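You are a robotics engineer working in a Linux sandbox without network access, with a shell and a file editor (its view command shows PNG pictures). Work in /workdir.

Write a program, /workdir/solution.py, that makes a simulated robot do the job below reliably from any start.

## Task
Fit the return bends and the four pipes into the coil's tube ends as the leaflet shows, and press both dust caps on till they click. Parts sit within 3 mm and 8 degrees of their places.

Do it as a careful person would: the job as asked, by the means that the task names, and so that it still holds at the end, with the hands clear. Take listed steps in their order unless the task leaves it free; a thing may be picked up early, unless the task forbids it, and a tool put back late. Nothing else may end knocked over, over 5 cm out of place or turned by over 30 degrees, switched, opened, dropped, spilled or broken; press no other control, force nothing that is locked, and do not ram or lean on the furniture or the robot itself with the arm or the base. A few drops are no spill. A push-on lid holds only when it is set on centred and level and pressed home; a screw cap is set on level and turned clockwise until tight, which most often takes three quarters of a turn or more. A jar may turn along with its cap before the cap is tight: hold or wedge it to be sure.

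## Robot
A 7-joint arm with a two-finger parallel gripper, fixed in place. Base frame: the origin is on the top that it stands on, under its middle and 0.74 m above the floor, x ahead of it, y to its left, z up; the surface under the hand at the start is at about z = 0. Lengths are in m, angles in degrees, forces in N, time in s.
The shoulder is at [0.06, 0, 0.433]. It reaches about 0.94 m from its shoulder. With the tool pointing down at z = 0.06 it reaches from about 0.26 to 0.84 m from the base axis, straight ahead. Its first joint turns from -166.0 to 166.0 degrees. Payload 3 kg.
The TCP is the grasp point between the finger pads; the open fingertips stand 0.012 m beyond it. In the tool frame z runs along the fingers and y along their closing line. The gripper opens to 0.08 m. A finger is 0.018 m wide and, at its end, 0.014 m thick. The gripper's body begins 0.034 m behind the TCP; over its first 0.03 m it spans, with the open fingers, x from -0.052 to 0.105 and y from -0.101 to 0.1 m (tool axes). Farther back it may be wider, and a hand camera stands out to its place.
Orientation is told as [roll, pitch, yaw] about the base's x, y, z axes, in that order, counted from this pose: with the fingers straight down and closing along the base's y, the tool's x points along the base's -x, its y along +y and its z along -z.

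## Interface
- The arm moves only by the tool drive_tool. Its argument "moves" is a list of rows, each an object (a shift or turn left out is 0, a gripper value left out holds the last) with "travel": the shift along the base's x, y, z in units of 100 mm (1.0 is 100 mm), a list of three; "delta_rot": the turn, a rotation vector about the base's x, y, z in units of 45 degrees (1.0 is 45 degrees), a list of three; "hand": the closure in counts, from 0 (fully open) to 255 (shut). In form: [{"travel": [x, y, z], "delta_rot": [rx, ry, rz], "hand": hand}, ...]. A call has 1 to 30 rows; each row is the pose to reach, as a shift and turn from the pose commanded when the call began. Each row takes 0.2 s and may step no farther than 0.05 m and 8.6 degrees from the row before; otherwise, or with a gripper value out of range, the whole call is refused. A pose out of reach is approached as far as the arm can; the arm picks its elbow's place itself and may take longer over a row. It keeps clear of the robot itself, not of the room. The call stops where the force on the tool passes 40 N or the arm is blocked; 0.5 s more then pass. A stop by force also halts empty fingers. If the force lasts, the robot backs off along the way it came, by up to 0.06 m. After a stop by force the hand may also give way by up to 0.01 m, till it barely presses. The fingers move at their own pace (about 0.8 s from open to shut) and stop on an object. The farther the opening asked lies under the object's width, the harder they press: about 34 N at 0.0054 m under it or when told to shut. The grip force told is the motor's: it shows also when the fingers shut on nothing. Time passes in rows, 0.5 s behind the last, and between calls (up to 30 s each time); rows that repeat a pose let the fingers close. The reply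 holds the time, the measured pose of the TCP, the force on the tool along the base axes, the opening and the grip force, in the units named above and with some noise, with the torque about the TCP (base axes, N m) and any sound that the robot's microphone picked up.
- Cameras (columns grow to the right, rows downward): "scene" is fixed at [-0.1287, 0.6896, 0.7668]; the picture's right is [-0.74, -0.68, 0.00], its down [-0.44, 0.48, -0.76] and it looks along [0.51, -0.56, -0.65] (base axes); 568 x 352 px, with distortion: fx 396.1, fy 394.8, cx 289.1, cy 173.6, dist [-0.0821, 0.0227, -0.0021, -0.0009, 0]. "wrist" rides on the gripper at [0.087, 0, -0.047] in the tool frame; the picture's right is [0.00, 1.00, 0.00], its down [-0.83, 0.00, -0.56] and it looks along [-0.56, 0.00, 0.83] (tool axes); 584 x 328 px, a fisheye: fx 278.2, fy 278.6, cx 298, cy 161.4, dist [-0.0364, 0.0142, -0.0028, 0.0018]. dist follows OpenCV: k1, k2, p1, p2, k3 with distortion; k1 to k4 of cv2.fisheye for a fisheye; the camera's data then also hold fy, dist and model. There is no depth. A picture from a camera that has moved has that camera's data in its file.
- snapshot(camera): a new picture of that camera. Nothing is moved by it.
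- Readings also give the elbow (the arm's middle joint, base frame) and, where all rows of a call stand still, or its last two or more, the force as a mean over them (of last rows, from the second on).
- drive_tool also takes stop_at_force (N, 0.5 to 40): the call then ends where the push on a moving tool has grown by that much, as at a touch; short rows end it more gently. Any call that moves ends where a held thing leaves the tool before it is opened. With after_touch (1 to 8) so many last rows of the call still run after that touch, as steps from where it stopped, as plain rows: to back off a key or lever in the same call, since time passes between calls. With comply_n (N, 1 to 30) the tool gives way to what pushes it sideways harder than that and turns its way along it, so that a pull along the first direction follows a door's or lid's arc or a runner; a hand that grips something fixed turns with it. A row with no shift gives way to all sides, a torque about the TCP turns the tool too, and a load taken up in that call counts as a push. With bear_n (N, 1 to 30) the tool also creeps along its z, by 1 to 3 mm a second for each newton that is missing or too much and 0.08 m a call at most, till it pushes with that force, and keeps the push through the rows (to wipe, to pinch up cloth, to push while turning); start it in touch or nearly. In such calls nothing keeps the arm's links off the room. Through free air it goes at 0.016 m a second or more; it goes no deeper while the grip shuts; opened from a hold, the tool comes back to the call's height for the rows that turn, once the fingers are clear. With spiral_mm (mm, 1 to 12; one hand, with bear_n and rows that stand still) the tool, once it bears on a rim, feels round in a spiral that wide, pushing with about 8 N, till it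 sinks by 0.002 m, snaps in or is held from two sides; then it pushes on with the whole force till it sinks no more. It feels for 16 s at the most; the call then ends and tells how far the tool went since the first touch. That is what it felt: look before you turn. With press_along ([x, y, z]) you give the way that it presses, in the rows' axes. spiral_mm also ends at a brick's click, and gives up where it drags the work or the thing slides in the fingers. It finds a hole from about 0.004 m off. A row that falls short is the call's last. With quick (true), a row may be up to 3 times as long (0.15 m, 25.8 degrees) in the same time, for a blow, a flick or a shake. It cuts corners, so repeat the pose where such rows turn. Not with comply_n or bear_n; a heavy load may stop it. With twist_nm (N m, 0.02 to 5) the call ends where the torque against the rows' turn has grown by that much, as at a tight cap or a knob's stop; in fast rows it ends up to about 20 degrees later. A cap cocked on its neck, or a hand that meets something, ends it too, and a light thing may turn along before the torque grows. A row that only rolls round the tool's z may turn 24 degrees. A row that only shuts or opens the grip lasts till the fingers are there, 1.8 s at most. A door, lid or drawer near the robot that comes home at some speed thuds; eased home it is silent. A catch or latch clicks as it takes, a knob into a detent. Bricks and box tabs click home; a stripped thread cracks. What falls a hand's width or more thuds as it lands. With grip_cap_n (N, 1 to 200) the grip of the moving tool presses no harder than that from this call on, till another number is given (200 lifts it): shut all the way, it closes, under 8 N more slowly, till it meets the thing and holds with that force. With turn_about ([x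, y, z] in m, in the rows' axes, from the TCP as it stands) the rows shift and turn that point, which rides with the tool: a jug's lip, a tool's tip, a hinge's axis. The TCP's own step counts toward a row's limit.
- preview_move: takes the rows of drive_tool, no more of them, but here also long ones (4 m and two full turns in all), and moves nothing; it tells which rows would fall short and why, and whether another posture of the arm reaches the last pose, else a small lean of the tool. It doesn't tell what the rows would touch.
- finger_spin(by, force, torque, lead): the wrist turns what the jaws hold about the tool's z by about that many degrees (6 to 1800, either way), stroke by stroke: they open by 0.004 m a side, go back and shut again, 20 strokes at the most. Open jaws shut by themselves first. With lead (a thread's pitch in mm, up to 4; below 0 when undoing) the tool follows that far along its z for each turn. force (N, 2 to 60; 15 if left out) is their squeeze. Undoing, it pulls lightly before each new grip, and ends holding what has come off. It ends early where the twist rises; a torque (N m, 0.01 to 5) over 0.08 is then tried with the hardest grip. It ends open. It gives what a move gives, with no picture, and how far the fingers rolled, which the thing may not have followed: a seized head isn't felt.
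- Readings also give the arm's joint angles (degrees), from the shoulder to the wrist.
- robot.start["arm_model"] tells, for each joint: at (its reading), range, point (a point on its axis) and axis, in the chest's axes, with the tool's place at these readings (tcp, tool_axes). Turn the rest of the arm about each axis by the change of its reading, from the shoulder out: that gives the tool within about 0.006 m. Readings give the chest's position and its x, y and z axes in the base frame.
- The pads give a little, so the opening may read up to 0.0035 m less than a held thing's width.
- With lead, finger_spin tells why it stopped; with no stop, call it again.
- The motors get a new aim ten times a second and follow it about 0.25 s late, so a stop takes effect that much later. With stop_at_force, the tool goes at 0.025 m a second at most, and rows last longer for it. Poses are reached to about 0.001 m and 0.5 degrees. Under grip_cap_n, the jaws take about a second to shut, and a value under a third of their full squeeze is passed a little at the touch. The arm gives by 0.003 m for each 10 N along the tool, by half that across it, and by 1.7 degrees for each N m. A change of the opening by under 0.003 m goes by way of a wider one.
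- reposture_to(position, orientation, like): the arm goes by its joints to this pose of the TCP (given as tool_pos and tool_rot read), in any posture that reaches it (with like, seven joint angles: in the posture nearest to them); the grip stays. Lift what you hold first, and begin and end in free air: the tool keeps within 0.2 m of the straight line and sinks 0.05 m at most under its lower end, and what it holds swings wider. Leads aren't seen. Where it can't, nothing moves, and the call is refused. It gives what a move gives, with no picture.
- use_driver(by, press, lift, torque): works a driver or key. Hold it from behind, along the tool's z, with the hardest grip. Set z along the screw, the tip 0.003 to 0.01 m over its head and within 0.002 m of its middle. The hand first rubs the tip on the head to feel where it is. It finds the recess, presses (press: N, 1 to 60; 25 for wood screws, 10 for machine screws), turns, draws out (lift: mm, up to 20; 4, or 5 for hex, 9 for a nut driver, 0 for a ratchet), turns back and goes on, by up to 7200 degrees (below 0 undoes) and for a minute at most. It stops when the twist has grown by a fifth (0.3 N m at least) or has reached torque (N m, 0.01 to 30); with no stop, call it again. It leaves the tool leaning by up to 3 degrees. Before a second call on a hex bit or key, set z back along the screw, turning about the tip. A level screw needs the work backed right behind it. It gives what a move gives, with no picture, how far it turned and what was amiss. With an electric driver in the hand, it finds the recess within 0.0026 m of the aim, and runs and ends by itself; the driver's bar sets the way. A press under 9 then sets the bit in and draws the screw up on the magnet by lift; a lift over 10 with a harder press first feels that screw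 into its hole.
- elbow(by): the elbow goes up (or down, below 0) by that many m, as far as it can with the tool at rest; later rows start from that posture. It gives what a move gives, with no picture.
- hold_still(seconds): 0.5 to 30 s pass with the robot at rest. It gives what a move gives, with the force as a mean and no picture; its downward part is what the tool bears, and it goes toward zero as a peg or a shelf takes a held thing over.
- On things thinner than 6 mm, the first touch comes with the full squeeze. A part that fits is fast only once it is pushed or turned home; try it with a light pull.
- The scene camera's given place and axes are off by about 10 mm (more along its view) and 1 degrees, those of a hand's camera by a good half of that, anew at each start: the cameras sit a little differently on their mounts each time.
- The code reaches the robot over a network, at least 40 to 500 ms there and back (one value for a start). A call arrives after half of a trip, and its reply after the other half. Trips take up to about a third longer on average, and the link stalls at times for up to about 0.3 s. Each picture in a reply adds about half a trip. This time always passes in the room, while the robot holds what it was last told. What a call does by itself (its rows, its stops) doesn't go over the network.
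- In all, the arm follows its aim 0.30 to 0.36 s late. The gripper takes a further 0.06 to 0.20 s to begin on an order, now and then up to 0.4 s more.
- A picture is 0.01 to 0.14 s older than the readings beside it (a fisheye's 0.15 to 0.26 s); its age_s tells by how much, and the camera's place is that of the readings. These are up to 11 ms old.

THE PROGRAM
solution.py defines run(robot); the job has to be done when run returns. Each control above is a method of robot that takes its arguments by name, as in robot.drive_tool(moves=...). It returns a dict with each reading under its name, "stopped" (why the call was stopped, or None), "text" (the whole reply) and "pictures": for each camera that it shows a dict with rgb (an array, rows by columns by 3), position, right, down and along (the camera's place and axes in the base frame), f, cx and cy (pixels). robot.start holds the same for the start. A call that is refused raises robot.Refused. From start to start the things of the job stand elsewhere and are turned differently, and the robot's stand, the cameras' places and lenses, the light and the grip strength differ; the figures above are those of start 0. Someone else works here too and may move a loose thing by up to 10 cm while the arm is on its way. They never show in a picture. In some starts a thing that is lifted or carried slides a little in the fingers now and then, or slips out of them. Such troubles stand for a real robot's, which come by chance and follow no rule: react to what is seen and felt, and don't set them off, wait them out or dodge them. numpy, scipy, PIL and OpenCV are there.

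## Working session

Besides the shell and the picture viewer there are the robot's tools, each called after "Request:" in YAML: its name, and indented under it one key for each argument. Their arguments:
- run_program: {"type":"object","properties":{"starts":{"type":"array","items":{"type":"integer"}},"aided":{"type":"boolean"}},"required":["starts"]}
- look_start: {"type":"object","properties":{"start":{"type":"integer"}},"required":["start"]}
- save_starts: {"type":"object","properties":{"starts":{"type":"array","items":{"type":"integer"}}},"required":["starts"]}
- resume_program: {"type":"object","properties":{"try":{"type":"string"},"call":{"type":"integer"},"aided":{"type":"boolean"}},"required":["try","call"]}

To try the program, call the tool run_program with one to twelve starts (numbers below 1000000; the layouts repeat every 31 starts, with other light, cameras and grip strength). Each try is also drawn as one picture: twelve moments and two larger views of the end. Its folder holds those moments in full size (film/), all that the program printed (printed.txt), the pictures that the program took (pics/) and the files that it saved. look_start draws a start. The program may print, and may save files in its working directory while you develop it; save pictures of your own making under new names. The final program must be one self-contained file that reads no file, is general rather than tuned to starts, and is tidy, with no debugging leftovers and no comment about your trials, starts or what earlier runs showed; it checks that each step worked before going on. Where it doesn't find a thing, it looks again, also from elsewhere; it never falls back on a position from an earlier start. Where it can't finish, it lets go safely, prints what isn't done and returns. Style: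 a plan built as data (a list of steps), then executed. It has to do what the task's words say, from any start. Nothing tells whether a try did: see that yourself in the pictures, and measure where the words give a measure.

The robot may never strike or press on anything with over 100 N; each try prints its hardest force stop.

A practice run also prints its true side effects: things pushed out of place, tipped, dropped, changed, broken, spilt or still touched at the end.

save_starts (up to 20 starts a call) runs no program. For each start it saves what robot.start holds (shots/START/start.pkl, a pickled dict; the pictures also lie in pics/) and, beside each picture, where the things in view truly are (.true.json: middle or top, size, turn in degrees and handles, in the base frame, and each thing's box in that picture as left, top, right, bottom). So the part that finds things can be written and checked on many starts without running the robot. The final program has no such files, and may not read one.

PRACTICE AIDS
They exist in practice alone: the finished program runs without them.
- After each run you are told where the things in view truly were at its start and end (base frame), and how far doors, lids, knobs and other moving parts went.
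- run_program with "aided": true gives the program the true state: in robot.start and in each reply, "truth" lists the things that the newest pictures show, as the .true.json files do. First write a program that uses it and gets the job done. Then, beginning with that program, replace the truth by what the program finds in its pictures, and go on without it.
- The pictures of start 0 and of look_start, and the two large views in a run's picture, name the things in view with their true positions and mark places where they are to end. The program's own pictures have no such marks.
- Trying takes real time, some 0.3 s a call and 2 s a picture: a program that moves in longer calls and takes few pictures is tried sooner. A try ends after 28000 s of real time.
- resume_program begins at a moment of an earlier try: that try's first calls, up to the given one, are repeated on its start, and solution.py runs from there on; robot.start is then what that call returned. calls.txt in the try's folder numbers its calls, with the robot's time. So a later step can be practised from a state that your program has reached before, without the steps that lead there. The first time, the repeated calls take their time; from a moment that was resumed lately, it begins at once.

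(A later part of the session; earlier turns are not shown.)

```bash
cd /workdir && cat src/a_*.py src/b_*.py src/c_*.py
```

```text
"""Pipes a coil: ten return bends, four pipes and two dust caps, in the leaflet's order."""
from dataclasses import dataclass, field

import cv2
import numpy as np
from scipy import ndimage
from scipy.sparse.csgraph import dijkstra
from scipy.spatial.transform import Rotation

# ---------------------------------------------------------------- poses

X, Y, Z = np.eye(3)
DOWN = np.diag([-1.0, 1.0, -1.0])


def dot(a, b):
    return np.einsum("...i,...i", a, b)


def length(v):
    return np.sqrt(dot(v, v))


def unit(v):
    return v / (length(v)[..., None] + 1e-12)


def turn(axis, degrees):
    return Rotation.from_rotvec(np.multiply.outer(np.radians(degrees), axis)).as_matrix()


def pose(position=(0, 0, 0), axes=np.eye(3)):
    """A 4x4 pose, or a stack of them."""
    position, axes = np.asarray(position, float), np.asarray(axes, float)
    T = np.zeros(np.broadcast_shapes(position.shape[:-1], axes.shape[:-2]) + (4, 4))
    T[..., :3, :3], T[..., :3, 3], T[..., 3, 3] = axes, position, 1
    return T


def inv(T):
    return np.linalg.inv(T)


def apply(T, points):
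    points = np.asarray(points, float)
    if points.ndim == 1:
        return T[..., :3, :3] @ points + T[..., :3, 3]
    return points @ np.swapaxes(T[..., :3, :3], -1, -2) + T[..., None, :3, 3]


def shifted(T, shift):
    return pose(shift) @ T


def nudged(T, change):
    """T moved in its own axes by a shift and a rotation vector."""
    return T @ pose(change[..., :3], Rotation.from_rotvec(change[..., 3:]).as_matrix())


def rotvec(A, B):
    """The turn from pose A to pose B about the base axes, in degrees."""
    return Rotation.from_matrix(B[..., :3, :3] @ np.swapaxes(A[..., :3, :3], -1, -2)).as_rotvec(degrees=True)


def apart(A, B):
    return length(A[..., :3, 3] - B[..., :3, 3]), length(rotvec(A, B))


def between(A, B, shares):
    shares = np.asarray(shares, float)[:, None]
    spin = Rotation.from_rotvec(shares * rotvec(A, B), degrees=True).as_matrix()
    return pose(A[:3, 3] + shares * (B[:3, 3] - A[:3, 3]), spin @ A[:3, :3])


def angle(a, b):
    return np.degrees(np.arccos(np.clip(dot(unit(a), unit(b)), -1, 1)))


def heading(v):
    return np.degrees(np.arctan2(v[..., 1], v[..., 0]))


def grid(*axes):
    return np.stack(np.meshgrid(*axes, indexing="ij"), -1).reshape(-1, len(axes))


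def shortfall(value, least, ample):
    """0 where the value is ample, rising to 1 at the least allowed, and infinite below that."""
    return np.where(value >= least, np.clip((ample - value) / (ample - least), 0, 1) ** 2, np.inf)


# ---------------------------------------------------------------- the coil and its parts
# The bench frame lies on the bench under the coil's middle: x towards the cards, y to the left.

PITCH, ROW_SPACING = 0.03175, 0.0275
RIM_Z, SEAT_Z, CAP_SEAT_Z = 0.0736, 0.062, 0.116
FRONT, BACK = -0.5, 0.5
RACK_Z, STAND_FOOT_Z = 0.012, 0.006
CARD_SLOPE, CARD_TOP, WALL_X = 1.96, 0.27, 0.4
PAD_Z = 0.003  # the middle of the finger pads, along the tool's z


def both_sides(low, high):
    return [(low, high), ((low[0], -high[1], low[2]), (high[0], -low[1], high[2]))]


BRACKETS = both_sides((-0.029, 0.203, 0), (0.029, 0.218, 0.026))
STANDS = both_sides((0.03, 0.362, 0), (0.12, 0.398, 0.016))
FIXTURES = ([((-0.051, -0.227, 0), (0.051, 0.227, 0.008)), ((-0.03, -0.203, 0), (0.03, 0.203, 0.056))]
            + BRACKETS + STANDS + both_sides((-0.04, 0.263, 0), (0.16, 0.325, RACK_Z)))
RACK_LANDS = grid(-0.004 + 0.0425 * np.arange(4), (-0.294, 0.294), [RACK_Z])  # between the racks' slots


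def tube(row, column, z=RIM_Z):
    return np.array([row * ROW_SPACING, (column - 5.5 - row / 2) * PITCH, z])


def ring(radius, z, flats=0):
    a = np.radians(np.arange(0, 360, 15))
    if flats:
        radius = radius / np.cos(a % (2 * np.pi / flats) - np.pi / flats)
    return np.c_[radius * np.cos(a), radius * np.sin(a), np.full(len(a), z)] / 1000


def loft(rings):
    """Convex pieces between successive rings."""
    return np.array([np.r_[a, b] for a, b in zip(rings, rings[1:]) if np.abs(a.mean(0) - b.mean(0)).max() > 1e-5])


def lathe(*profile):
    return loft([ring(*point) for point in profile])


def arch(degrees):
    return pose(0.022 * Z, turn(Y, -degrees)) @ pose(PITCH / 2 * X)


@dataclass(eq=False)
class Grasp:
    tool: np.ndarray  # the tool's pose in the part's frame
    width: float
    cost: float
    aligns: bool = False  # the closing fingers turn a standing part into line
    inserts: bool = True


def grasps(spot, yaws, tilts, depths, width, cost=0.0, **traits):
    """Grasps that close across a spot, lean about their closing line and hold it at some depth of the pads."""
    return [Grasp(pose(spot, turn(Z, yaw) @ turn(Y, tilt) @ DOWN) @ pose(-depth * Z), width,
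                  cost + min(abs(tilt), 60) / 45 + (abs(depth - PAD_Z) / 0.006) ** 2, **traits)
            for yaw in yaws for tilt in tilts for depth in depths]


def pinches():
    """Grasps round the outside of a lying bend, from a leg's end to the arch."""
    flat = pose(axes=turn(X, -90))
    return [Grasp(flat @ grasp.tool, grasp.width, grasp.cost, inserts=False)
            for side in (1, -1)
            for yaw, x, z, width in ((60, 0.0015, 0.0165, 0.052), (45, 0.0032, 0.0187, 0.053),
                                     (30, 0.0055, 0.0205, 0.052), (0, 0.007, 0.022, 0.044))
            for grasp in grasps((side * x, -z, 0), (-side * yaw, 180 - side * yaw), range(-45, 46, 15),
                                [0.008, 0.0105], width, 2.0)]


@dataclass(eq=False)
class Kind:
    name: str
    count: int
    pieces: np.ndarray  # its shape as convex pieces, the foot at the origin
    balls: np.ndarray  # its shape as balls: x, y, z, radius
    symmetry: int  # a turn about its z by this many degrees changes nothing
    rests: list  # its stable poses on a level top, from upright to the most awkward
    grasps: list

    @property
    def middle(self):
        return np.average(self.balls[:, :3], 0, self.balls[:, 3] ** 2)


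TUBES = np.array([tube(row, column) for row in (FRONT, BACK) for column in range(12)])
TUBE_END = lathe((6.05, -17.5), (6.4, -12), (6.5, -3.6), (8.7, -0.3), (8.7, 0))
LEG = lathe((6, 0), (6, 11), (6, 22))
BEND = Kind(
    "return bend", 10,
    np.r_[LEG + PITCH / 2 * X, LEG - PITCH / 2 * X, loft([apply(arch(a), ring(6, 0)) for a in range(0, 181, 15)])],
    np.array([(side * PITCH / 2, 0, z, 0.006) for side in (1, -1) for z in (0.005, 0.011, 0.017)]
             + [(*arch(a)[:3, 3], 0.006) for a in np.linspace(0, 180, 9)]),
    180, [pose(), pose((0, 0.022, 0.006), turn(X, 90))],
    grasps((0, 0, 0.0235), (90, 270), range(-40, 41, 10), [PAD_Z, 0.007], 0.0438)
    + grasps((0, 0, 0.021), (90, 270), range(-80, 81, 5), [0.008, 0.0105], 0.0438)
    + grasps((0, 0, 0.0375), (0, 180), range(-45, 46, 15), [PAD_Z, 0.007], 0.012, 0.4, aligns=True)
    + grasps((0.015, 0, 0.031), (0, 180), range(-30, 31, 15), [0.005], 0.012, 1.5)
    + grasps((-0.015, 0, 0.031), (0, 180), range(-30, 31, 15), [0.005], 0.012, 1.5)
    + [grasp for side in (1, -1) for grasp in grasps((side * PITCH / 2, 0, 0.012), (90, 270), range(-135, 136, 15),
                                                     [0.008, 0.0105], 0.012, 2.0, inserts=False)]
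    + grasps((0, 0, 0.016), (90, 270), (-135, -120, -105, -90, 90, 105, 120, 135), [0.008, 0.0105], 0.0438,
             inserts=False)
    + pinches())
OUTLET = Kind(
    "outlet pipe", 2,
    lathe((6, 0), (6, 15), (6, 30), (6, 45), (8, 45, 6), (8, 53, 6), (7.5, 53), (7.5, 65), (6, 67)),
    np.array([(0, 0, z, 0.006 if z < 0.047 else 0.0075) for z in np.linspace(0.005, 0.061, 10)]),
    60, [pose(), pose((0, 0.035, 0.006), turn(X, 87.5))],
    grasps((0, 0, 0.049), range(0, 360, 60), range(-45, 46, 15), [PAD_Z], 0.016)
    + grasps((0, 0, 0.06), range(0, 360, 60), (-55, -45, -35, 35, 45, 55), [0.007], 0.016, 1.0)
    + grasps((0, 0, 0.062), range(30, 360, 60), (-55, -45, -35, 35, 45, 55), [0.008], 0.015, 2.0)
    + grasps((0, 0, 0.031), range(30, 360, 60), (-90, -65, -55, -45, 45, 55, 65, 90), [0.007, 0.0095], 0.012, 1.0))
INLET = Kind(
    "thin inlet pipe", 2,
    lathe((6, 0), (6, 13), (6, 26), (6, 40), (2.3, 50), (2.3, 62), (2.3, 73), (1.3, 76)),
    np.array([(0, 0, z, 0.006) for z in np.linspace(0.005, 0.039, 7)]
             + [(0, 0, z, 0.0025) for z in np.linspace(0.048, 0.074, 6)]),
    30, [pose(), pose((0, 0.03, 0.006), turn(X, 90))],
    grasps((0, 0, 0.04), range(0, 360, 30), (-15, 0, 15), [0.004], 0.012)
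    + grasps((0, 0, 0.036), range(0, 360, 30), (-45, -30, 30, 45), [PAD_Z, 0.008], 0.012)
    + grasps((0, 0, 0.031), (90, 270), (-90, -65, -55, -45, 45, 55, 65, 90), [0.008, 0.0105], 0.012, 1.0))
CAP = Kind(
    "dust cap", 2, lathe((10.6, 0), (10.6, 15.6)),
    np.array([(*point, 0.005) for z in (4.5, 11.1) for point in ring(6, z)[::3]]),
    30, [pose(), pose((0, 0.008, 0.0106), turn(X, 90)), pose(0.0156 * Z, turn(X, 180))],
    grasps((0, 0, 0.012), range(0, 360, 30), range(-45, 46, 15), [PAD_Z, 0.006], 0.021)
    + grasps((0, 0, 0.009), (90, 270), (-90, -75, -65, -55, -45, 45, 55, 65, 75, 90), [0.006], 0.021, 0.5)
    + grasps((0, 0, 0.007), range(0, 360, 30), (-155, -135, 135, 155, 180), [0.008], 0.021, inserts=False))
KINDS = [BEND, OUTLET, INLET, CAP]
STAND_HOLES = [(kind, (x, y, STAND_FOOT_Z)) for kind, x in ((INLET, 0.05), (OUTLET, 0.1)) for y in (-0.38, 0.38)]


@dataclass(eq=False)
class Place:
    name: str
    kind: Kind
    pose: np.ndarray  # in the bench frame


def bend_place(name, one, other):
    a, b = tube(*one, SEAT_Z), tube(*other, SEAT_Z)
    return Place(name, BEND, pose((a + b) / 2, turn(Z, heading(b - a))))


ENDS = (("right", 0), ("left", 11))
ROW_PAIRS = list(enumerate((1, 3, 7, 9), 1))
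TUBE_PLACES = (
    [bend_place(f"bend across the rows {n}", (FRONT, column), (BACK, column)) for n, column in ((1, 5), (2, 6))]
    + [bend_place(f"back-row bend {n}", (BACK, column), (BACK, column + 1)) for n, column in ROW_PAIRS]
    + [bend_place(f"front-row bend {n}", (FRONT, column), (FRONT, column + 1)) for n, column in ROW_PAIRS]
    + [Place(f"{end} outlet pipe", OUTLET, pose(tube(BACK, column, SEAT_Z))) for end, column in ENDS]
    + [Place(f"{end} inlet pipe", INLET, pose(tube(FRONT, column, SEAT_Z))) for end, column in ENDS])
CAP_PLACES = [Place(f"{end} dust cap", CAP, pose(tube(BACK, column, CAP_SEAT_Z))) for end, column in ENDS]


@dataclass(eq=False)
class Part:
    kind: Kind
    pose: np.ndarray  # in the base frame
    place: Place = None  # where it has been fitted

    @property
    def middle(self):
        return apply(self.pose, self.kind.middle)

    @property
    def pieces(self):
        return apply(self.pose, self.kind.pieces)


# ---------------------------------------------------------------- the arm's geometry

SHOULDER = np.array([0.06, 0.0, 0.433])
UPPER_ARM, FOREARM, ELBOW_CRANK, WRIST_CRANK, WRIST_TO_TCP = 0.316, 0.384, 0.0825, 0.088, 0.207
LINKS = [pose(a * X, turn(X, alpha)) @ pose(d * Z)
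         for a, d, alpha in [(0, 0, 0), (0, 0, -90), (0, UPPER_ARM, 90), (ELBOW_CRANK, 0, 90),
                             (-ELBOW_CRANK, FOREARM, -90), (0, 0, 90), (WRIST_CRANK, 0, 90)]]
# A link's angle is SIGN * the joint's reading + ZERO.
SIGN = np.array([1, 1, 1, -1, 1, -1, 1])
ZERO = np.array([0, 0, 0, 0, 0, 180, 180])
LOW, HIGH = np.array([(-164, 164), (-99, 99), (-164, 164), (6, 174), (-164, 164), (-33, 179), (-209, 119)], float).T
# Balls that fill the forearm, the wrist and the hand: (link, x, y, z, radius).
BALLS = np.array(
    [(3, 0, 0, z, 0.06) for z in (-0.05, 0.05)] + [(3, -0.0825, 0.08, 0, 0.06)]
    + [(4, 0, 0, -0.23, 0.06), (4, 0, 0.05, -0.17, 0.045), (4, 0, 0.075, -0.12, 0.035),
       (4, 0, 0.085, -0.07, 0.035), (4, 0, 0.08, 0, 0.05), (4, 0, 0.035, 0, 0.05)]
    + [(5, 0, 0, 0, 0.05), (5, 0.045, 0, 0, 0.05), (5, 0.088, 0.038, 0, 0.047)]
    + [(6, 0, 0, z, 0.046) for z in (0, 0.035, 0.075)] + [(6, 0, -0.062, 0.085, 0.028), (6, 0, 0.07, 0.095, 0.02)]
    + [(6, 0, y, z, 0.025) for y in np.linspace(-0.08, 0.08, 7) for z in (0.125, 0.153)]
    + [(6, 0.09, 0, 0.148, 0.022), (6, 0.06, 0, 0.13, 0.014), (6, -0.038, 0, 0.14, 0.022)])
PEDESTAL = ((-0.2, -0.14, 0.066), (0.152, 0.212, 0.1))
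# The robot's foot, trunk and camera pole: (one end, other end, radius).
TRUNK = [((0.06, 0, 0.11), (0.06, 0, 0.16), 0.078), ((0.06, 0, 0.16), (0.06, 0, 0.433), 0.062),
         ((0.0, 0, 0.13), (-0.02, 0, 0.13), 0.085), ((-0.16, 0.16, 0), (-0.16, 0.16, 1.5), 0.028)]


def link_poses(q):
    spin = np.radians(SIGN * q + ZERO)[:, :, None]
    cos, sin, T, poses = np.cos(spin), np.sin(spin), np.tile(pose(SHOULDER), (len(q), 1, 1)), []
    for k, link in enumerate(LINKS):
        T = (T.reshape(-1, 4) @ link).reshape(-1, 4, 4)
        x, y = T[:, :, 0].copy(), T[:, :, 1].copy()
        T[:, :, 0], T[:, :, 1] = x * cos[:, k] + y * sin[:, k], y * cos[:, k] - x * sin[:, k]
        poses.append(T)
    return poses


def tool_pose(q):
    return link_poses(np.atleast_2d(q))[-1] @ pose(WRIST_TO_TCP * Z)


def postures(T, swings):
    """The four joint sets (NaN where there is none) that reach T, for each swing of the wrist round the tool."""
    a, d3, d5 = ELBOW_CRANK, UPPER_ARM, FOREARM
    t7 = np.radians(swings - heading(-apply(inv(T), SHOULDER)))[:, None]
    x6 = T[..., :3, 0] * np.cos(t7) - T[..., :3, 1] * np.sin(t7)
    y6 = np.broadcast_to(-T[..., :3, 2], x6.shape)
    z6 = np.cross(x6, y6)
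    reach = T[..., :3, 3] + WRIST_TO_TCP * y6 - WRIST_CRANK * x6 - SHOULDER
    along, across = d3 * d5 - a * a, a * (d3 + d5)
    rx, ry = dot(reach, x6), dot(reach, y6)
    with np.errstate(invalid="ignore"):
        cosine = (dot(reach, reach) - 2 * a * a - d3 ** 2 - d5 ** 2) / (2 * np.hypot(along, across))
        t4 = -np.arctan2(across, along) - np.arccos(cosine)
        c4, s4 = np.cos(t4)[:, None], np.sin(t4)[:, None]
        vx, vy = a * c4 + d3 * s4 - a, d5 - a * s4 + d3 * c4
        spread = np.arccos(vy[:, 0] / np.hypot(rx, ry))
    found = []
    for t6 in (np.arctan2(rx, ry) + spread, np.arctan2(rx, ry) - spread):
        y4 = x6 * np.sin(t6)[:, None] + y6 * np.cos(t6)[:, None]
        x4 = (reach - vy * y4) / vx
        z4 = np.cross(x4, y4)
        t5 = np.arctan2(dot(z6, x4), dot(z6, z4))
        x3, z3 = x4 * c4 - y4 * s4, x4 * s4 + y4 * c4
        t1, t2 = np.arctan2(z3[:, 1], z3[:, 0]), np.arccos(np.clip(z3[:, 2], -1, 1))
        t3 = np.arctan2(-z4[:, 2], -x3[:, 2])
        found += [np.c_[t1, t2, t3, t4, t5, t6, t7], np.c_[t1 + np.pi, -t2, t3 + np.pi, t4, t5, t6, t7]]
    middle = (LOW + HIGH) / 2
    return ((np.degrees(np.stack(found, 1)) - ZERO) * SIGN - middle + 180) % 360 - 180 + middle


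def follow(q, T):
    """The postures that q become when the tool moves a short way to T with the least joint motion."""
    for _ in range(4):
        links = np.stack(link_poses(q), 1)
        tool = links[:, -1] @ pose(WRIST_TO_TCP * Z)
        axes = links[:, :, :3, 2] * SIGN[:, None]
        rates = np.concatenate([np.cross(axes, tool[:, None, :3, 3] - links[:, :, :3, 3]), axes], 2)
        spin = np.cross(tool[:, :3, :3], T[None, :3, :3], axis=1).sum(2) / 2
        error = np.c_[T[:3, 3] - tool[:, :3, 3], spin][:, :, None]
        q = q + np.degrees(rates @ np.linalg.solve(rates.swapaxes(1, 2) @ rates + 1e-5 * np.eye(6), error))[:, :, 0]
    return q, np.abs(error).max((1, 2)) < 0.002


def box_distance(points, low, high):
    outside = np.maximum(np.subtract(low, points), points - np.asarray(high))
    return length(np.maximum(outside, 0))


def rod_distance(points, a, b):
    way, offset = np.subtract(b, a), points - np.asarray(a)
    return length(offset - np.clip(dot(offset, way) / dot(way, way), 0, 1)[..., None] * way)


def arm_balls(q):
    """Where the balls are in the postures q, and their least distance from the rest of the robot."""
    links = link_poses(q)
    balls = np.concatenate([apply(links[k], BALLS[BALLS[:, 0] == k, 1:4]) for k in range(3, 7)], 1)
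    gaps = [box_distance(balls, *PEDESTAL)] + [rod_distance(balls, a, b) - r for a, b, r in TRUNK]
    for link, a, b, r, first in [(1, (0, 0, -0.07), (0, 0, 0.07), 0.062, 4), (0, (0, 0, -0.13), (0, -0.06, 0), 0.062, 4),
                                 (1, (0, 0, 0.06), (0, -0.15, 0), 0.062, 5), (2, (0, 0, -0.2), (0, 0, -0.06), 0.06, 5),
                                 (4, (0, 0, -0.3), (0, 0, -0.22), 0.06, 6), (4, (0, 0.05, -0.18), (0, 0.085, -0.08), 0.032, 6)]:
        gap = rod_distance(balls, apply(links[link], a)[:, None], apply(links[link], b)[:, None]) - r
        gaps.append(np.where(BALLS[:, 0] >= first, gap, 1))
    return balls, (np.min(gaps, 0) - BALLS[:, 4]).min(1)


def joint_room(q):
    return np.minimum(q - LOW, HIGH - q).min(-1)


def shell(low, high, spacing):
    """Points all over a box's faces."""
    points = grid(*[np.linspace(a, b, int(np.ceil((b - a) / spacing)) + 1) for a, b in zip(low, high)])
    return points[((points == low) | (points == high)).any(1)]


# The hand in the tool frame. FINGER is the left one, shut.
CAMERA_MOUNT = pose((0.087, 0, -0.047), turn(Y, -34.2) @ turn(Z, 90))
FINGER = shell((-0.009, 0, -0.036), (0.009, 0.014, 0.012), 0.0036)
FINGER[:, 0] *= np.interp(FINGER[:, 2], (-0.024, -0.005), (1.17, 1))
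FINGER[:, 1] *= np.interp(FINGER[:, 2], (-0.024, -0.005), (1.85, 1))
BODY = np.r_[shell((-0.02, -0.101, -0.1), (0.02, 0.101, -0.036), 0.011),
             shell((-0.053, -0.017, -0.08), (-0.02, 0.017, -0.042), 0.011),
             apply(CAMERA_MOUNT, shell((-0.015, -0.015, -0.03), (0.015, 0.015, 0.001), 0.008)),
             apply(pose((0.02, 0, -0.095), turn(Y, -24)), shell((0, -0.008, -0.008), (0.075, 0.008, 0.008), 0.011)),
             shell((-0.028, -0.088, -0.145), (0.028, -0.04, -0.1), 0.016),
             shell((-0.008, 0.04, -0.125), (0.008, 0.1, -0.1), 0.016),
             np.concatenate([ring(46, z) for z in range(-170, -99, 14)])]


def finger_points(gap):
    left = FINGER + np.multiply.outer(gap, Y / 2)[..., None, :]
    return np.concatenate([left, left * (1, -1, 1)], -2)


def hand_boxes(gap):
    boxes = [((-0.022, -0.103, -0.1), (0.022, 0.103, -0.033))]
    for thick, start, end in ((0.0155, -0.007, 0.0125), (0.022, -0.016, -0.005), (0.028, -0.036, -0.013)):
        boxes += both_sides((-0.0105, gap / 2 + 0.001, start), (0.0105, gap / 2 + thick, end))
    return boxes


def load_points(gap, held=None):
    """Points of the fingers and of the part that they hold."""
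    return np.r_[finger_points(gap)[::5], held.pieces.reshape(-1, 3)[::5] if held else np.zeros((0, 3))]
```

```bash
cd /workdir && cat src/d_*.py src/f_*.py
```

```text
# ---------------------------------------------------------------- room to move

MAP_CORNER, MAP_SIZE = np.array([-0.55, -0.8]), (1000, 1600)  # maps of the bench have 1 mm cells
MARGINS = np.array([0, 1, 2, 3, 5, 8, 13, 20])  # mm
RAISED = (-5, 0, 120, 0, 65)  # joints 2 to 6 with the hand high above the bench
SWINGS = np.r_[-180:-14:7.5, -10, -6, -3, -1, 0, 1, 3, 6, 10, 15:180:7.5]


def corners(low, high):
    return grid(*zip(low, high))


@dataclass(eq=False)
class Bench:
    frame: np.ndarray
    card_foot: np.ndarray = field(default_factory=lambda: np.full(MAP_SIZE[1], 0.15))  # x for each map column
    bare: np.ndarray = field(default_factory=lambda: np.zeros((0, 3)))  # points well inside the bench top

    def local(self, points):
        return apply(inv(self.frame), points)

    def cells(self, points):
        local = self.local(points)
        rows, columns = [np.clip(np.rint((local[..., k] - MAP_CORNER[k]) * 1000).astype(int), 0, MAP_SIZE[k] - 1)
                         for k in (0, 1)]
        return rows, columns, local[..., 2]

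    def heights(self, solids):
        """A map of the heights, in 0.1 mm, of the cards, the fixtures and further convex solids."""
        x, y = [MAP_CORNER[k] + np.arange(MAP_SIZE[k], dtype=np.float32) / 1000 for k in (0, 1)]
        cards = (np.clip((x[:, None] - self.card_foot) * CARD_SLOPE, 0, CARD_TOP) * 1e4).astype(np.int16)
        cards[(x[:, None] > WALL_X) | ((x[:, None] > WALL_X - 0.08) & (np.abs(y) > 0.6))] = 15000
        solids = [corners(*box) for box in FIXTURES] + [self.local(solid) for solid in solids]
        tops = np.zeros(MAP_SIZE, np.int16)
        for solid in sorted(solids, key=lambda s: s[:, 2].max()):
            hull = cv2.convexHull(np.int32((solid[:, :2] - MAP_CORNER)[:, ::-1] * 16000))
            cv2.fillConvexPoly(tops, hull, int(solid[:, 2].max() * 1e4), shift=4)
        return np.maximum(tops, cards)


class Room:
    """Clearances of the hand and the arm among the fixtures and the given parts."""

    def __init__(self, bench, parts):
        self.bench = bench
        self.heights = bench.heights([piece for part in parts for piece in part.pieces])
        grown, layers = np.where(self.heights > 0, self.heights, np.int16(-1000)), []
        for mm in range(MARGINS[-1] + 1):
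            if mm in MARGINS:
                layers.append(grown + np.int16(10 * mm))
            grown = cv2.dilate(grown, cv2.getStructuringElement((cv2.MORPH_CROSS, cv2.MORPH_RECT)[mm % 2], (3, 3)))
        self.layers = layers

    def height(self, points):
        return self.heights[self.bench.cells(points)[:2]] / 1e4

    def clearance(self, points):
        """For each set of points: its distance from the things on the bench (negative: it hits), and its height."""
        rows, columns, z = self.bench.cells(points)
        gaps = np.full(len(points), MARGINS[-1] / 1000)
        sets, lowest = np.broadcast_to(np.arange(len(points))[:, None], z.shape), z.min(1)
        for layer, mm in zip(self.layers[::-1], [*MARGINS[-2::-1], -1]):
            within = z * 1e4 < layer[rows, columns]
            rows, columns, z, sets = rows[within], columns[within], z[within], sets[within]
            gaps[sets] = mm / 1000
        return np.minimum(gaps, box_distance(points, *PEDESTAL).min(1) - 0.002), lowest

    def body_cost(self, tools):
        gap, height = self.clearance(apply(tools, BODY))
        return 2.5 * shortfall(np.minimum(gap, height), 0.003, 0.016)

    def finger_cost(self, tools, gaps):
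        gap, height = self.clearance(apply(tools, finger_points(gaps)))
        return 2.5 * shortfall(gap, 0, 0.004) + 0.5 * shortfall(height, 0.0005, 0.002)

    def hand_gap(self, tools, load):
        return np.minimum(*self.clearance(apply(tools, np.r_[BODY, load])))

    def arm_gaps(self, q):
        """The arm's distance from the robot itself, and that of its forearm and wrist from the room."""
        balls, own = arm_balls(q)
        arm = BALLS[:, 0] < 6
        p = self.bench.local(balls[:, arm])
        card = ((self.bench.card_foot.min() - p[..., 0]) * CARD_SLOPE + p[..., 2]) / np.hypot(CARD_SLOPE, 1)
        boxes = [((-0.03, -0.2, 0), (0.03, 0.2, 0.14))] + both_sides((0.04, 0.37, 0), (0.11, 0.39, 0.085))
        boxes += both_sides((WALL_X - 0.08, 0.6, 0), (WALL_X, 0.9, 2))
        gaps = [p[..., 2] - 0.03, WALL_X - p[..., 0], np.maximum(card, p[..., 2] - CARD_TOP)]
        return own, (np.min(gaps + [box_distance(p, *box) for box in boxes], 0) - BALLS[arm, 4]).min(1)

    def strain(self, q):
        """How awkward each posture is."""
        own, room = self.arm_gaps(q)
        elbow_room = np.minimum(2.5 * (HIGH[3] - q[:, 3]), (q[:, 3] - 30) / 2)
        other_room = np.delete(np.minimum(q - LOW, HIGH - q), 3, 1).min(1)
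        return (3 * shortfall(np.minimum(elbow_room, other_room), 2, 16) + 5 * shortfall(own, 0.012, 0.06)
                + 3 * shortfall(room, 0.01, 0.05) + 0.6 * (q[:, 2] / 90) ** 2 + 0.5 * (q[:, 4] / 90) ** 2)

    def way_out(self, tool, load, upright):
        """The straight shift that takes the hand from a pose into free air, or None."""
        up, lifts = unit(Z - tool[2, 1] * tool[:3, 1]), np.arange(0.015, 0.19, 0.015)
        for way in (Z,) if upright else (up, unit(up - tool[:3, 2]), -tool[:3, 2]):
            gaps = self.hand_gap(shifted(tool, np.outer(lifts, way)), load)
            merit = np.where(np.minimum.accumulate(gaps) >= 0, gaps - 0.06 * lifts, -1) - (lifts * way[2] < 0.055)
            if merit.max() > 0:
                return lifts[merit.argmax()] * way
        return None

    def approach(self, tool, way_out, near):
        """The strain of the best straight move to a pose, and the posture in which that move begins."""
        q = postures(tool, SWINGS).reshape(-1, 7)
        q = q[joint_room(q) > 0.8]
        cost = np.zeros(len(q))
        for share in np.linspace(0, 1, int(length(way_out) / 0.035) + 2):
            if not len(q):
                return np.inf, None
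            higher, reached = follow(q, shifted(tool, share * way_out)) if share else (q, True)
            cost = np.maximum(cost, self.strain(higher) + shortfall(-np.abs(higher - q).max(1), -30, -10))
            keep = reached & np.isfinite(cost)
            q, cost = higher[keep], cost[keep]
        if not len(q):
            return np.inf, None
        cost = cost + np.abs(q - near).max(1) / 500
        return cost.min(), q[cost.argmin()]

    def route(self, start, goal, load, rng):
        """Postures through which straight joint moves lead from start to goal, or None."""
        def gaps(q):
            return np.c_[(*self.arm_gaps(q), self.hand_gap(shifted(tool_pose(q), -0.01 * Z), load))]

        ample = np.array([0.045, 0.03, 0.02])
        ends = np.array([start, goal])
        at_ends = gaps(ends) - 0.002
        floor = min(tool_pose(ends)[:, 2, 3].min() - 0.015, 0.18)

        def free(q):
            away = np.abs(q[:, None] - ends).max(2)[:, :, None]
            needed = np.minimum((at_ends + np.maximum(away - 4, 0) * 0.0006).min(1), ample)
            return (gaps(q) >= needed).all(1) & (tool_pose(q)[:, 2, 3] > floor)

        def passable(a, b):
            return free(np.linspace(a, b, int(np.abs((b - a) / (2, 2, 2, 2, 4, 4, 6)).max()) + 2)).all()

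        if passable(start, goal):
            return [goal]
        for spread in (0, 8, 20, 45):
            nodes = start + rng.choice([0, 0, 0.25, 0.5, 0.75, 1, 1], (120, 1)) * (goal - start)
            raised = np.c_[heading(tool_pose(nodes)[:, :3, 3] - SHOULDER), np.tile(RAISED, (120, 1)), nodes[:, 6]]
            nodes = nodes + rng.uniform(0.1, 1, (120, 1)) * (raised - nodes) + rng.normal(0, spread, (120, 7))
            nodes = np.clip(nodes, LOW + 4, HIGH - 4)
            nodes = np.r_[ends, nodes[free(nodes) & (nodes[:, 3] > 40)][:50]]
            lengths = length(nodes[:, None] - nodes) + 40
            lengths[0, 1] = lengths[1, 0] = 0
            checked = set()
            for _ in range(150):
                onward, path = dijkstra(lengths, indices=1, return_predecessors=True)[1], [0]
                while onward[path[-1]] >= 0:
                    path.append(onward[path[-1]])
                if path[-1] != 1:
                    break
                for a, b in zip(path, path[1:]):
                    if (a, b) not in checked and not passable(nodes[a], nodes[b]):
                        lengths[a, b] = lengths[b, a] = 0
                        break
                    checked.add((a, b))
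                else:
                    return list(nodes[path[1:]])
        return None

    def viewpoints(self, targets, distance, load, rng, tries=1500):
        """Easy postures in which the wrist camera looks at one of the targets from about that far."""
        cameras = (turn(Z, rng.uniform(0, 360, tries)) @ turn(X, 180 - 50 * np.sqrt(rng.uniform(0, 1, tries)))
                   @ turn(Z, rng.uniform(0, 360, tries)))
        eyes = rng.choice(targets, tries) - cameras[:, :, 2] * distance * rng.uniform(0.85, 1.2, (tries, 1))
        q = postures(pose(eyes, cameras @ turn(X, -6)) @ inv(CAMERA_MOUNT), rng.normal(0, 25, tries)).reshape(-1, 7)
        q = q[joint_room(q) > 4]
        q = q[(self.strain(q) < 0.3) & (angle(tool_pose(q)[:, :3, 2], -Z) < 50)][:300]
        return q[self.hand_gap(shifted(tool_pose(q), -0.03 * Z), load) >= 0.02]


# ---------------------------------------------------------------- moving


class Setback(Exception):
    """Something did not go as planned, but may be tried again."""


class Arm:
    """The robot's controls in absolute poses."""

    def __init__(self, robot):
        self.robot, self.sounds = robot, []
        self.note(robot.start)
        self.aim = self.tool

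    def note(self, reply):
        spin = Rotation.from_euler("xyz", reply["tool_rot"], degrees=True).as_matrix()
        self.tool, self.q = pose(reply["tool_pos"], spin @ DOWN), np.array(reply["joint angles"])
        self.gap, self.squeeze = reply["finger_gap"], reply["grasp_force"]
        if reply.get("heard"):
            self.sounds.append(str(reply["heard"]))

    def arrive(self, reply, aim):
        """Notes a move's reply. Tells whether the move ran to its end."""
        self.note(reply)
        whole = not reply["stopped"] and "out of reach" not in reply["text"]
        self.aim = aim if whole else self.tool
        return whole

    def rows(self, goal, step=0.015, rest=0):
        shift, spin = apart(self.aim, goal)
        count = min(int(max(shift / step, spin / 6)) + 1, 30 - rest)
        poses = between(self.aim, goal, np.minimum(np.arange(1, count + rest + 1) / count, 1))
        return [{"travel": (10 * (T[:3, 3] - self.aim[:3, 3])).tolist(),
                 "delta_rot": (rotvec(self.aim, T) / 45).tolist()} for T in poses]

    def reaches(self, goal):
        return "would fall short" not in self.robot.preview_move(moves=self.rows(goal))

    def line(self, goal, step=0.015, rest=0, **options):
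        return self.arrive(self.robot.drive_tool(moves=self.rows(goal, step, rest), **options), goal)

    def ease_to(self, goal, offset):
        """Moves gently to a pose by way of an offset from it, taking up what the arm falls short. Tells if it got there."""
        aim = shifted(goal, offset)
        for target in (aim, goal):
            if not self.line(aim, rest=1, stop_at_force=8):
                return False
            for _ in range(2):
                if np.greater(apart(self.tool, target), (0.0006, 0.6)).any():
                    self.line(target @ inv(self.tool) @ self.aim, rest=1, stop_at_force=8)
            aim = shifted(self.aim, -offset)
        return apart(self.tool, goal)[0] < 0.003

    def feel_in(self, force):
        """Presses down, feeling round in a spiral for the hole."""
        reply = self.robot.drive_tool(moves=[{}] * 4, bear_n=force, spiral_mm=5, press_along=[0, 0, -1])
        self.note(reply)
        self.aim = self.tool

    def swing(self, q):
        goal = tool_pose(q)[0]
        angles = Rotation.from_matrix(goal[:3, :3] @ DOWN).as_euler("xyz", degrees=True)
        try:
            reply = self.robot.reposture_to(position=goal[:3, 3].tolist(), orientation=angles.tolist(), like=q.tolist())
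        except self.robot.Refused:
            return False
        return self.arrive(reply, goal)

    def grip(self, gap):
        counts = int(round(255 * (1 - np.clip(gap / 0.08, 0, 1))))
        self.arrive(self.robot.drive_tool(moves=[{"hand": counts}] * 2), self.aim)

    def wait(self, seconds=0.5):
        self.note(self.robot.hold_still(seconds=seconds))

    def picture(self):
        return self.robot.snapshot(camera="wrist")["pictures"]["wrist"]


def hops(start, goal):
    """A straight joint move, cut up until the tool stays near a straight line in each piece."""
    path = tool_pose(np.linspace(start, goal, 13))[:, :3, 3]
    sag = min(path[0, 2], path[-1, 2]) - path[:, 2].min()
    if sag < 0.03 and length(path - np.linspace(path[0], path[-1], 13)).max() < 0.13:
        return [goal]
    return hops(start, (start + goal) / 2) + hops((start + goal) / 2, goal)
```

```bash
cd /workdir && cat src/e_*.py
```

```text
# ---------------------------------------------------------------- seeing

WARM = 0.075  # copper, brass and yellow are warmer than this; all else on the bench is not
UNSEEN = 0.5  # the match of a part that is hidden: it speaks neither for nor against it
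CELL = 0.004  # the step of lattices that are searched
ROBOT_BOXES = [PEDESTAL, ((-0.1, -0.1, 0), (0.135, 0.1, 0.5))]


def sample(image, uv):
    flat = np.float32(uv).reshape(-1, 2)
    rows = np.zeros((len(flat) // 256 + 1, 256, 2), np.float32)
    rows.reshape(-1, 2)[:len(flat)] = flat
    return cv2.remap(image, rows, None, cv2.INTER_LINEAR).ravel()[:len(flat)].reshape(uv.shape[:-1])


def disc(radius):
    return cv2.getStructuringElement(cv2.MORPH_ELLIPSE, (2 * radius + 1,) * 2)


def behind(eye, points, boxes):
    """Which points lie in or behind one of the boxes."""
    rays = points.reshape(-1, 3) - eye
    hidden = np.zeros(len(rays), bool)
    slowness = 1 / (rays.T + 1e-12)
    span = rays.min(0, initial=0), rays.max(0, initial=0)
    for low, high in np.array(boxes) - eye:
        if (high > span[0]).all() and (low < span[1]).all():
            a, b = low[:, None] * slowness, high[:, None] * slowness
            hidden |= np.minimum(a, b).max(0, initial=0) < np.maximum(a, b).min(0, initial=1)
    return hidden.reshape(points.shape[:-1])


def robust_fit(misses, x, give, scale):
    """Moves x to where the misses are least, heeding those beyond scale less and keeping x within about give of 0."""
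    stiffness = 2 / give ** 2
    for _ in range(4):
        miss = misses(x)
        rates = np.array([misses(x + 1e-6 * step) - miss for step in np.eye(len(x))]) * 1e6
        weighted = rates / (1 + (miss / scale) ** 2)
        x = x - np.linalg.solve(weighted @ rates.T + np.diag(stiffness), weighted @ miss + stiffness * x)
    return x


@dataclass(eq=False)
class Camera:
    """What all views of a run share."""
    mount: np.ndarray = field(default_factory=CAMERA_MOUNT.copy)
    greens: list = field(default_factory=list)  # the bench top's colour in each picture
    bench: Bench = None

    def balanced(self, rgb):
        """The picture without its colour cast, judged by the green bench top."""
        pixels = np.float32(rgb[::4, ::4].reshape(-1, 3))
        green = pixels[(pixels[:, 1] > 1.15 * pixels[:, 0] + 8) & (pixels[:, 1] > pixels[:, 2])]
        if len(green) > len(pixels) / 8:
            self.greens.append(np.median(green / green[:, 1:2], 0))
        return rgb * np.float32((0.7, 1, 0.86) / np.median(self.greens, 0) if self.greens else (1, 1, 1))


class View:
    """One picture of the wrist camera."""

    def __init__(self, camera, picture, tool, gap):
        self.camera, self.tool, self.gap = camera, tool, gap
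        self.focal, self.centre = np.array([picture["f"], picture["fy"]]), np.array([picture["cx"], picture["cy"]])
        self.distortion = np.r_[picture["dist"][::-1], 1]
        red, green, blue = cv2.split(cv2.GaussianBlur(camera.balanced(np.asarray(picture["rgb"])), (0, 0), 0.6))
        total = red + green + blue + 30
        self.glow = red - 0.25 * green - 0.75 * blue
        self.warmth = self.glow / total
        self.warm = cv2.morphologyEx(np.uint8(self.warmth > WARM), cv2.MORPH_CLOSE, disc(2))
        self.yellow = np.uint8((green - blue > 0.2 * total) & (green > 0.7 * red))
        self.green = np.uint8((green - red > 0.055 * total) & (green > blue))
        self.lit = cv2.circle(np.zeros_like(self.warm), tuple(map(int, self.centre)), int(1.02 * picture["f"]), 1, -1)
        self.lit = cv2.erode(self.lit, disc(3), borderValue=0)

    @property
    def eye(self):
        return apply(self.tool, self.camera.mount[:3, 3])

    def pixels(self, local):
        """Where points given in the camera's frame appear."""
        aside = np.hypot(local[..., 0], local[..., 1]) + 1e-12
        off_axis = np.minimum(np.arctan2(aside, local[..., 2]), 1.5)
        scale = off_axis * np.polyval(self.distortion, off_axis ** 2) / aside
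        return local[..., :2] * scale[..., None] * self.focal + self.centre

    def project(self, points):
        return self.pixels(apply(inv(self.tool @ self.camera.mount), points))

    def sees(self, points, tool=None):
        """Which points show in this picture, or would with the tool in another pose."""
        tool = self.tool if tool is None else tool
        lens = tool @ self.camera.mount
        seen = sample(self.lit, self.pixels(apply(inv(lens), points))) > 0
        screens = [(tool, hand_boxes(self.gap)), (pose(), ROBOT_BOXES)]
        for frame, boxes in screens + ([(self.camera.bench.frame, FIXTURES)] if self.camera.bench else []):
            seen[seen] = ~behind(apply(inv(frame), lens[:3, 3]), apply(inv(frame), points[seen]), boxes)
        return seen

    def paint(self, *stacks):
        """A mask of stacks of convex pieces."""
        mask = np.zeros_like(self.warm)
        for pieces in stacks:
            for uv in self.project(pieces):
                if length(uv - self.centre).min() < 1.1 * self.focal[0]:
                    cv2.fillConvexPoly(mask, cv2.convexHull(np.int32(uv * 16)), 1, shift=4)
        return mask

    def known(self, parts):
        """A mask of the coil's own warm pieces and of the given parts."""
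        fixed = [(TUBE_END + TUBES[:, None, None]).reshape(-1, 48, 3), np.array([corners(*box) for box in BRACKETS])]
        return self.paint(*[apply(self.camera.bench.frame, pieces) for pieces in fixed], *[p.pieces for p in parts])

    def strange(self, parts):
        """A mask of what is warm and none of the known things."""
        return self.warm & (1 - cv2.dilate(self.known(parts), disc(3)))

    def outline(self, pieces):
        """Points on the silhouette of a stack of convex pieces, and its outward normals there."""
        points, normals, hulls = [], [], []
        for piece, uv in zip(pieces, self.project(pieces)):
            a = cv2.convexHull(np.float32(uv), returnPoints=False)[:, 0]
            b = np.roll(a, -1)
            sides = uv[b] - uv[a]
            outward, marks = unit(sides[:, ::-1] * (1, -1)), np.r_[0, np.cumsum(length(sides))]
            share, side = np.modf(np.interp(np.arange(0, marks[-1], 2.0), marks, np.arange(len(marks))))
            side = side.astype(int) % len(a)
            points.append(piece[a[side]] + share[:, None] * (piece[b[side]] - piece[a[side]]))
            normals.append(outward[side])
            hulls.append((outward, dot(outward, uv[a])))
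        points, normals = np.concatenate(points), np.concatenate(normals)
        beside = self.project(points) + 0.15 * normals
        outer = np.all([(beside @ outward.T - offsets).max(1) > 0 for outward, offsets in hulls], 0)
        return points[outer], normals[outer]

    def edges(self, pieces, clutter, reach):
        """Matches the silhouette with the edges of warm areas, up to reach pixels away.

        Gives the matched points, their edge pixels and normals, and how many points should have shown."""
        points, normals = self.outline(pieces)
        uv = self.project(points)
        shows = self.sees(points) & (sample(clutter, uv + 3.5 * normals) == 0)
        points, normals, uv = points[shows], normals[shows], uv[shows]
        steps = np.arange(-reach - 2.5, reach + 2.6, 0.5)
        lines = uv[:, None] + steps[:, None] * normals[:, None]
        glow, warm = sample(self.glow, lines), sample(self.warmth, lines) > WARM
        fall = glow[:, 3:-7] + glow[:, 4:-6] - glow[:, 6:-4] - glow[:, 7:-3]
        leaves = warm[:, :-10] & ~warm[:, 10:]
        rows, edge = np.arange(len(uv)), np.clip(np.argmax(fall * leaves, 1), 1, fall.shape[1] - 2)
        before, at, after = fall[rows, edge - 1], fall[rows, edge], fall[rows, edge + 1]
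        found = leaves[rows, edge] & (at >= np.maximum(np.maximum(before, after), 12))
        offset = steps[edge + 5] + 0.25 * (before - after) / np.minimum(before - 2 * at + after, -1e-6)
        return points[found], (uv + offset[:, None] * normals)[found], normals[found], len(points)


def pattern_scores(view, frame, count, yaws):
    """How well the 24 tube ends show (1 at best), for each yaw and for each spot of a lattice round a frame."""
    gaps = np.array([tube(row, column) for row in (FRONT, BACK) for column in [-1, 12, *np.arange(-0.5, 12)]])
    weights = np.r_[np.full(len(TUBES), 0.5 / len(TUBES)), np.full(len(gaps), -0.5 / len(gaps))]
    span, size = CELL * np.arange(-count - 60, count + 61), 2 * count + 1
    plane = apply(frame, grid(span, span, [RIM_Z - 0.007]))
    seen = view.sees(plane) & (angle(view.eye - plane, Z) < 55)
    flat = np.float32((2.0 * sample(view.warm, view.project(plane)) - 1) * seen).reshape(len(span), -1)
    flat = cv2.GaussianBlur(flat, (0, 0), 0.6)
    for yaw in yaws:
        offsets = 60 + np.rint(np.r_[TUBES, gaps] @ turn(Z, yaw).T / CELL).astype(int)
        yield sum(float(w) * flat[i:i + size, j:j + size] for w, (i, j, _) in zip(weights, offsets))


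def peak(scores):
    """The best score of a lattice, and where it lies."""
    cell = np.array(np.unravel_index(scores.argmax(), scores.shape)) - len(scores) // 2
    return scores.max(), np.r_[CELL * cell, 0]


def spot_coil(view):
    """How well the coil shows anywhere in a view, and the bench frame that this gives."""
    below = view.eye * (1, 1, 0)
    peaks = [peak(scores) for scores in pattern_scores(view, pose(below), 130, range(180))]
    yaw = np.argmax([score for score, _ in peaks])
    score, middle = peaks[yaw][0], below + peaks[yaw][1]
    return score, pose(middle, turn(Z, yaw if dot(turn(Z, yaw) @ X, middle - SHOULDER) > 0 else yaw + 180))


def align(camera, views):
    """Shifts the camera's mount and the bench frame to where all views agree on the pattern of tube ends."""
    camera.mount, frame = CAMERA_MOUNT, camera.bench.frame
    scores = [next(pattern_scores(view, frame, 26, [0])) for view in views]

    def agreed(offset):
        shifts = [(inv(frame) @ view.tool)[:2, :3] @ offset / CELL for view in views]
        return peak(sum(ndimage.shift(s, shift, order=1) for s, shift in zip(scores, shifts)) / len(views))

    span = np.arange(-0.021, 0.022, 0.003)
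    offset = max(grid(span, span, span[1::3]), key=lambda offset: agreed(offset)[0] - 100 * dot(offset, offset))
    camera.mount, camera.bench.frame = shifted(CAMERA_MOUNT, offset), frame @ pose(agreed(offset)[1])


def calibrate(camera, views, reaches):
    """Fits the camera's mount and the bench frame to the tube ends. Gives the worst tube's share of matched outline."""
    def bench_frame(x):
        return pose(x[:3], turn(Z, np.degrees(x[3])))

    def misses(x):
        tubes, mount = bench_frame(x), nudged(CAMERA_MOUNT, x[4:])
        return np.concatenate([dot(view.pixels(apply(inv(view.tool @ mount) @ tubes, m[:, :3])) - m[:, 3:5], m[:, 5:7])
                               for view, m in zip(views, matches)])

    frame, offset = camera.bench.frame, inv(CAMERA_MOUNT) @ camera.mount
    x = np.r_[frame[:3, 3], np.radians(heading(frame[:3, 0])), offset[:3, 3], np.radians(rotvec(pose(), offset))]
    give = np.array([10, 10, 0.0002, 100] + [0.001] * 3 + [0.002] * 3)
    for reach in reaches:
        ends = apply(camera.bench.frame, TUBE_END + TUBES[:, None, None])
        matches, expected = [], np.zeros(len(TUBES))
        for view in views:
            clutter, rows = view.known([]), [np.zeros((0, 8))]
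            for k in np.flatnonzero(view.sees(ends[:, -1, -1]) & (angle(view.eye - ends[:, -1, -1], Z) < 55)):
                points, uv, normals, count = view.edges(ends[k], clutter, reach)
                rows.append(np.c_[camera.bench.local(points), uv, normals, np.full(len(uv), k)])
                expected[k] += count
            matches.append(np.concatenate(rows))
        x = robust_fit(misses, x, give, reach / 3)
        camera.bench.frame, camera.mount = bench_frame(x), nudged(CAMERA_MOUNT, x[4:])
    close = np.concatenate(matches)[np.abs(misses(x)) < 1.2, 7].astype(int)
    return (np.bincount(close, minlength=len(TUBES)) / (expected + 5)).min()


def map_bench(bench, views):
    """Finds the cards' feet and the bench top's extent from where the green top shows."""
    cell = 4
    x, y = [MAP_CORNER[k] + np.arange(0, MAP_SIZE[k], cell) / 1000 for k in (0, 1)]
    plane = apply(bench.frame, grid(x, y, [0]))
    green = np.any([sample(view.green & view.lit, view.project(plane)) for view in views], 0).reshape(len(x), len(y))
    covered = cv2.morphologyEx(np.uint8(~green), cv2.MORPH_OPEN, np.ones((12, 12), np.uint8)) > 0
    cards = (covered & (x[:, None] > 0.155)) | (x[:, None] > WALL_X)
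    bench.card_foot = np.repeat(ndimage.minimum_filter1d(x[cards.argmax(0)], 3), cell) - cell / 1000
    bench.bare = plane[ndimage.distance_transform_edt(~covered).ravel() * cell > 50]


def refine(part, views, others, give, frame=None, reaches=(5, 3, 2)):
    """Fits a part's pose to its outline. Gives the pose and the share of the outline that matches.

    give tells how far the pose may be off along (m) and about (degrees) the axes of frame."""
    frame = pose(part.middle) if frame is None else frame
    give, change = np.r_[give[:3], np.radians(give[3:])], np.zeros(6)
    shape = apply(inv(frame), part.pieces)
    clutter = [view.known(others) for view in views]

    def misses(x):
        return np.concatenate([dot(view.project(apply(nudged(frame, x), points)) - uv, normals)
                               for view, (points, uv, normals) in zip(views, matches)])

    for reach in reaches:
        at, matches, expected = nudged(frame, change), [], 0
        for view, mask in zip(views, clutter):
            points, uv, normals, count = view.edges(apply(at, shape), mask | view.paint(apply(at, shape)), reach)
            matches.append((apply(inv(at), points), uv, normals))
            expected += count
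        if expected < 15:
            return part.pose, UNSEEN
        change = robust_fit(misses, change, give, reach / 3)
    return nudged(frame, change) @ inv(frame) @ part.pose, np.sum(np.abs(misses(change)) < 1.3) / expected


def clouds(views, parts, voxels):
    """Clusters of the voxels that look warm from all sides and belong to none of the known things."""
    masks = [view.strange(parts) for view in views]
    voxels = voxels[sum(sample(mask, view.project(voxels)) for view, mask in zip(views, masks)) >= 2]
    votes, vetoes, rays = 0, 0, 0
    for view, mask in zip(views, masks):
        uv, seen = view.project(voxels), view.sees(voxels) & (length(voxels - view.eye) < 0.65)
        vote = seen & (sample(mask, uv) > 0)
        votes, rays = votes + vote, rays + unit(voxels - view.eye) * vote[:, None]
        vetoes = vetoes + (seen & (sample(cv2.dilate(view.warm, disc(1)), uv) == 0))
    voxels = voxels[(votes >= 2 + 3 * vetoes) & (length(rays) < 0.985 * votes)]
    if not len(voxels):
        return []
    cells = np.rint((voxels - voxels.min(0)) / 0.005).astype(int)
    filled = np.zeros(cells.max(0) + 1, bool)
    filled[tuple(cells.T)] = True
    labels = ndimage.label(filled, np.ones((3, 3, 3)))[0][tuple(cells.T)]
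    found = [voxels[labels == label] for label in np.flatnonzero(np.bincount(labels) >= 20)]
    return sorted(found, key=len, reverse=True)


def best_views(views, points, count=5):
    """The nearest views of the points, from different sides."""
    middle = points.mean(0)
    rays = np.array([view.eye - middle for view in views])
    merit = np.array([view.sees(points).mean() ** 2 for view in views]) / length(rays) * (length(rays) < 0.65)
    chosen = []
    while len(chosen) < count and merit.max() > 0.1:
        chosen.append(merit.argmax())
        merit = merit * np.clip(angle(rays, rays[chosen[-1]]) / 30, 0, 1)
    return [views[k] for k in chosen]


def rough_poses(kind, seeds, cloud, views, others):
    """Of the seed poses, those that come to cover the cloud's pixels best while staying inside the warm areas."""
    radii, evidence = kind.balls[:, 3], []
    for view in views:
        uv = view.project(cloud)
        uv = uv[sample(view.strange(others), uv) > 0]
        depth = cv2.distanceTransform(view.warm, cv2.DIST_L2, 5) - cv2.distanceTransform(1 - view.warm, cv2.DIST_L2, 5)
        evidence.append((view, uv[::len(uv) // 30 + 1], depth, length(cloud.mean(0) - view.eye) / view.focal[0]))

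    def misses(poses):
        balls, rows = apply(poses, kind.balls[:, :3] - kind.middle), []
        for view, pixels, depth, metres in evidence:
            uv = view.project(balls)
            rows.append((radii - sample(depth, uv) * metres) * view.sees(balls))
            rows.append((length(uv[..., None, :, :] - pixels[:, None]) * metres - radii).min(-1))
        rows.append(2 * (0.8 * radii - balls[..., 2]))
        return np.log1p(np.maximum(np.concatenate(rows, -1), 0) / 0.004)

    poses = seeds @ pose(kind.middle)
    poses = poses[np.argsort(length(misses(poses)))[:len(seeds) // 50 + 4]]
    steps = np.diag([0.0005] * 3 + [0.025] * 3)
    for _ in range(10):
        miss = misses(poses)
        rates = misses(nudged(poses[:, None], steps)) - miss[:, None]
        change = np.linalg.solve(rates @ rates.swapaxes(1, 2) + 0.03 * np.eye(6), -rates @ miss[..., None])
        poses = nudged(poses, change[..., 0] @ steps)
    chosen = []
    for T in poses[np.argsort(length(misses(poses)))] @ pose(-kind.middle):
        if all(angle(T[:3, 2], other[:3, 2]) > 25 for other in chosen):
            chosen.append(T)
    return chosen[:2]


def tidied(kind, T, bench):
    """The pose, set exactly into a stable pose on the bench where it nearly is in one; and whether it was."""
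    if kind is not BEND:
        across = np.cross(Z, T[:3, 2]) if 30 < angle(T[:3, 2], Z) < 150 else np.cross(bench.frame[:3, 1], T[:3, 2])
        T = pose(T[:3, 3], np.c_[unit(across), unit(np.cross(T[:3, 2], across)), T[:3, 2]])
    elif T[2, 1] < 0:
        T = T @ pose(axes=turn(Z, 180))
    for rest in kind.rests:
        stable = pose(bench.frame[2, 3] * Z, turn(Z, heading(T[:3, 0]))) @ rest
        offset = apply(T, kind.middle) - apply(stable, kind.middle)
        if apart(stable, T)[1] < (20 if kind is CAP else 6) and abs(offset[2]) < 0.0025:
            return shifted(stable, offset * (1, 1, 0)), True
    return T, False


LOOSE = np.array([0.005, 0.005, 0.005, 10, 10, 10])
RESTING = np.array([0.005, 0.005, 0.0001, 0.1, 0.1, 10])


def measured(part, views, others, give=LOOSE):
    """The part as the views show it, and the share of its outline that matches."""
    fitted, match = refine(part, views, others, give)
    fitted, resting = tidied(part.kind, fitted, views[0].camera.bench)
    if resting and give is LOOSE:
        fitted, match = refine(Part(part.kind, fitted), views, others, RESTING, reaches=(2,))
    return Part(part.kind, fitted), match


def identify(cloud, views, kinds, others):
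    """The part of one of these kinds that a cloud is, or None."""
    views = best_views(views, cloud)
    if len(views) < 2:
        return None
    yellow = np.mean([sample(view.yellow, view.project(cloud)).mean() for view in views]) > 0.4
    kinds, best = [kind for kind in kinds if (kind is CAP) == yellow], (None, 0.55)
    for thorough in (False, True):
        for kind in kinds:
            axes = np.concatenate([turn(Z, np.arange(0, 360, 15)) @ rest[:3, :3] for rest in kind.rests[:2]])
            middles = cloud.mean(0)
            if thorough:
                axes = Rotation.random(1200, random_state=0).as_matrix()
                middles = middles + (np.resize(cloud, (1200, 3)) - middles) * np.linspace(0, 1, 1200)[:, None] ** 2
            for rough in rough_poses(kind, pose(middles, axes) @ pose(-kind.middle), cloud, views, others):
                best = max(best, measured(Part(kind, rough), views, others), key=lambda found: found[1])
                if best[1] > 0.8:
                    return best[0]
    return best[0]
```

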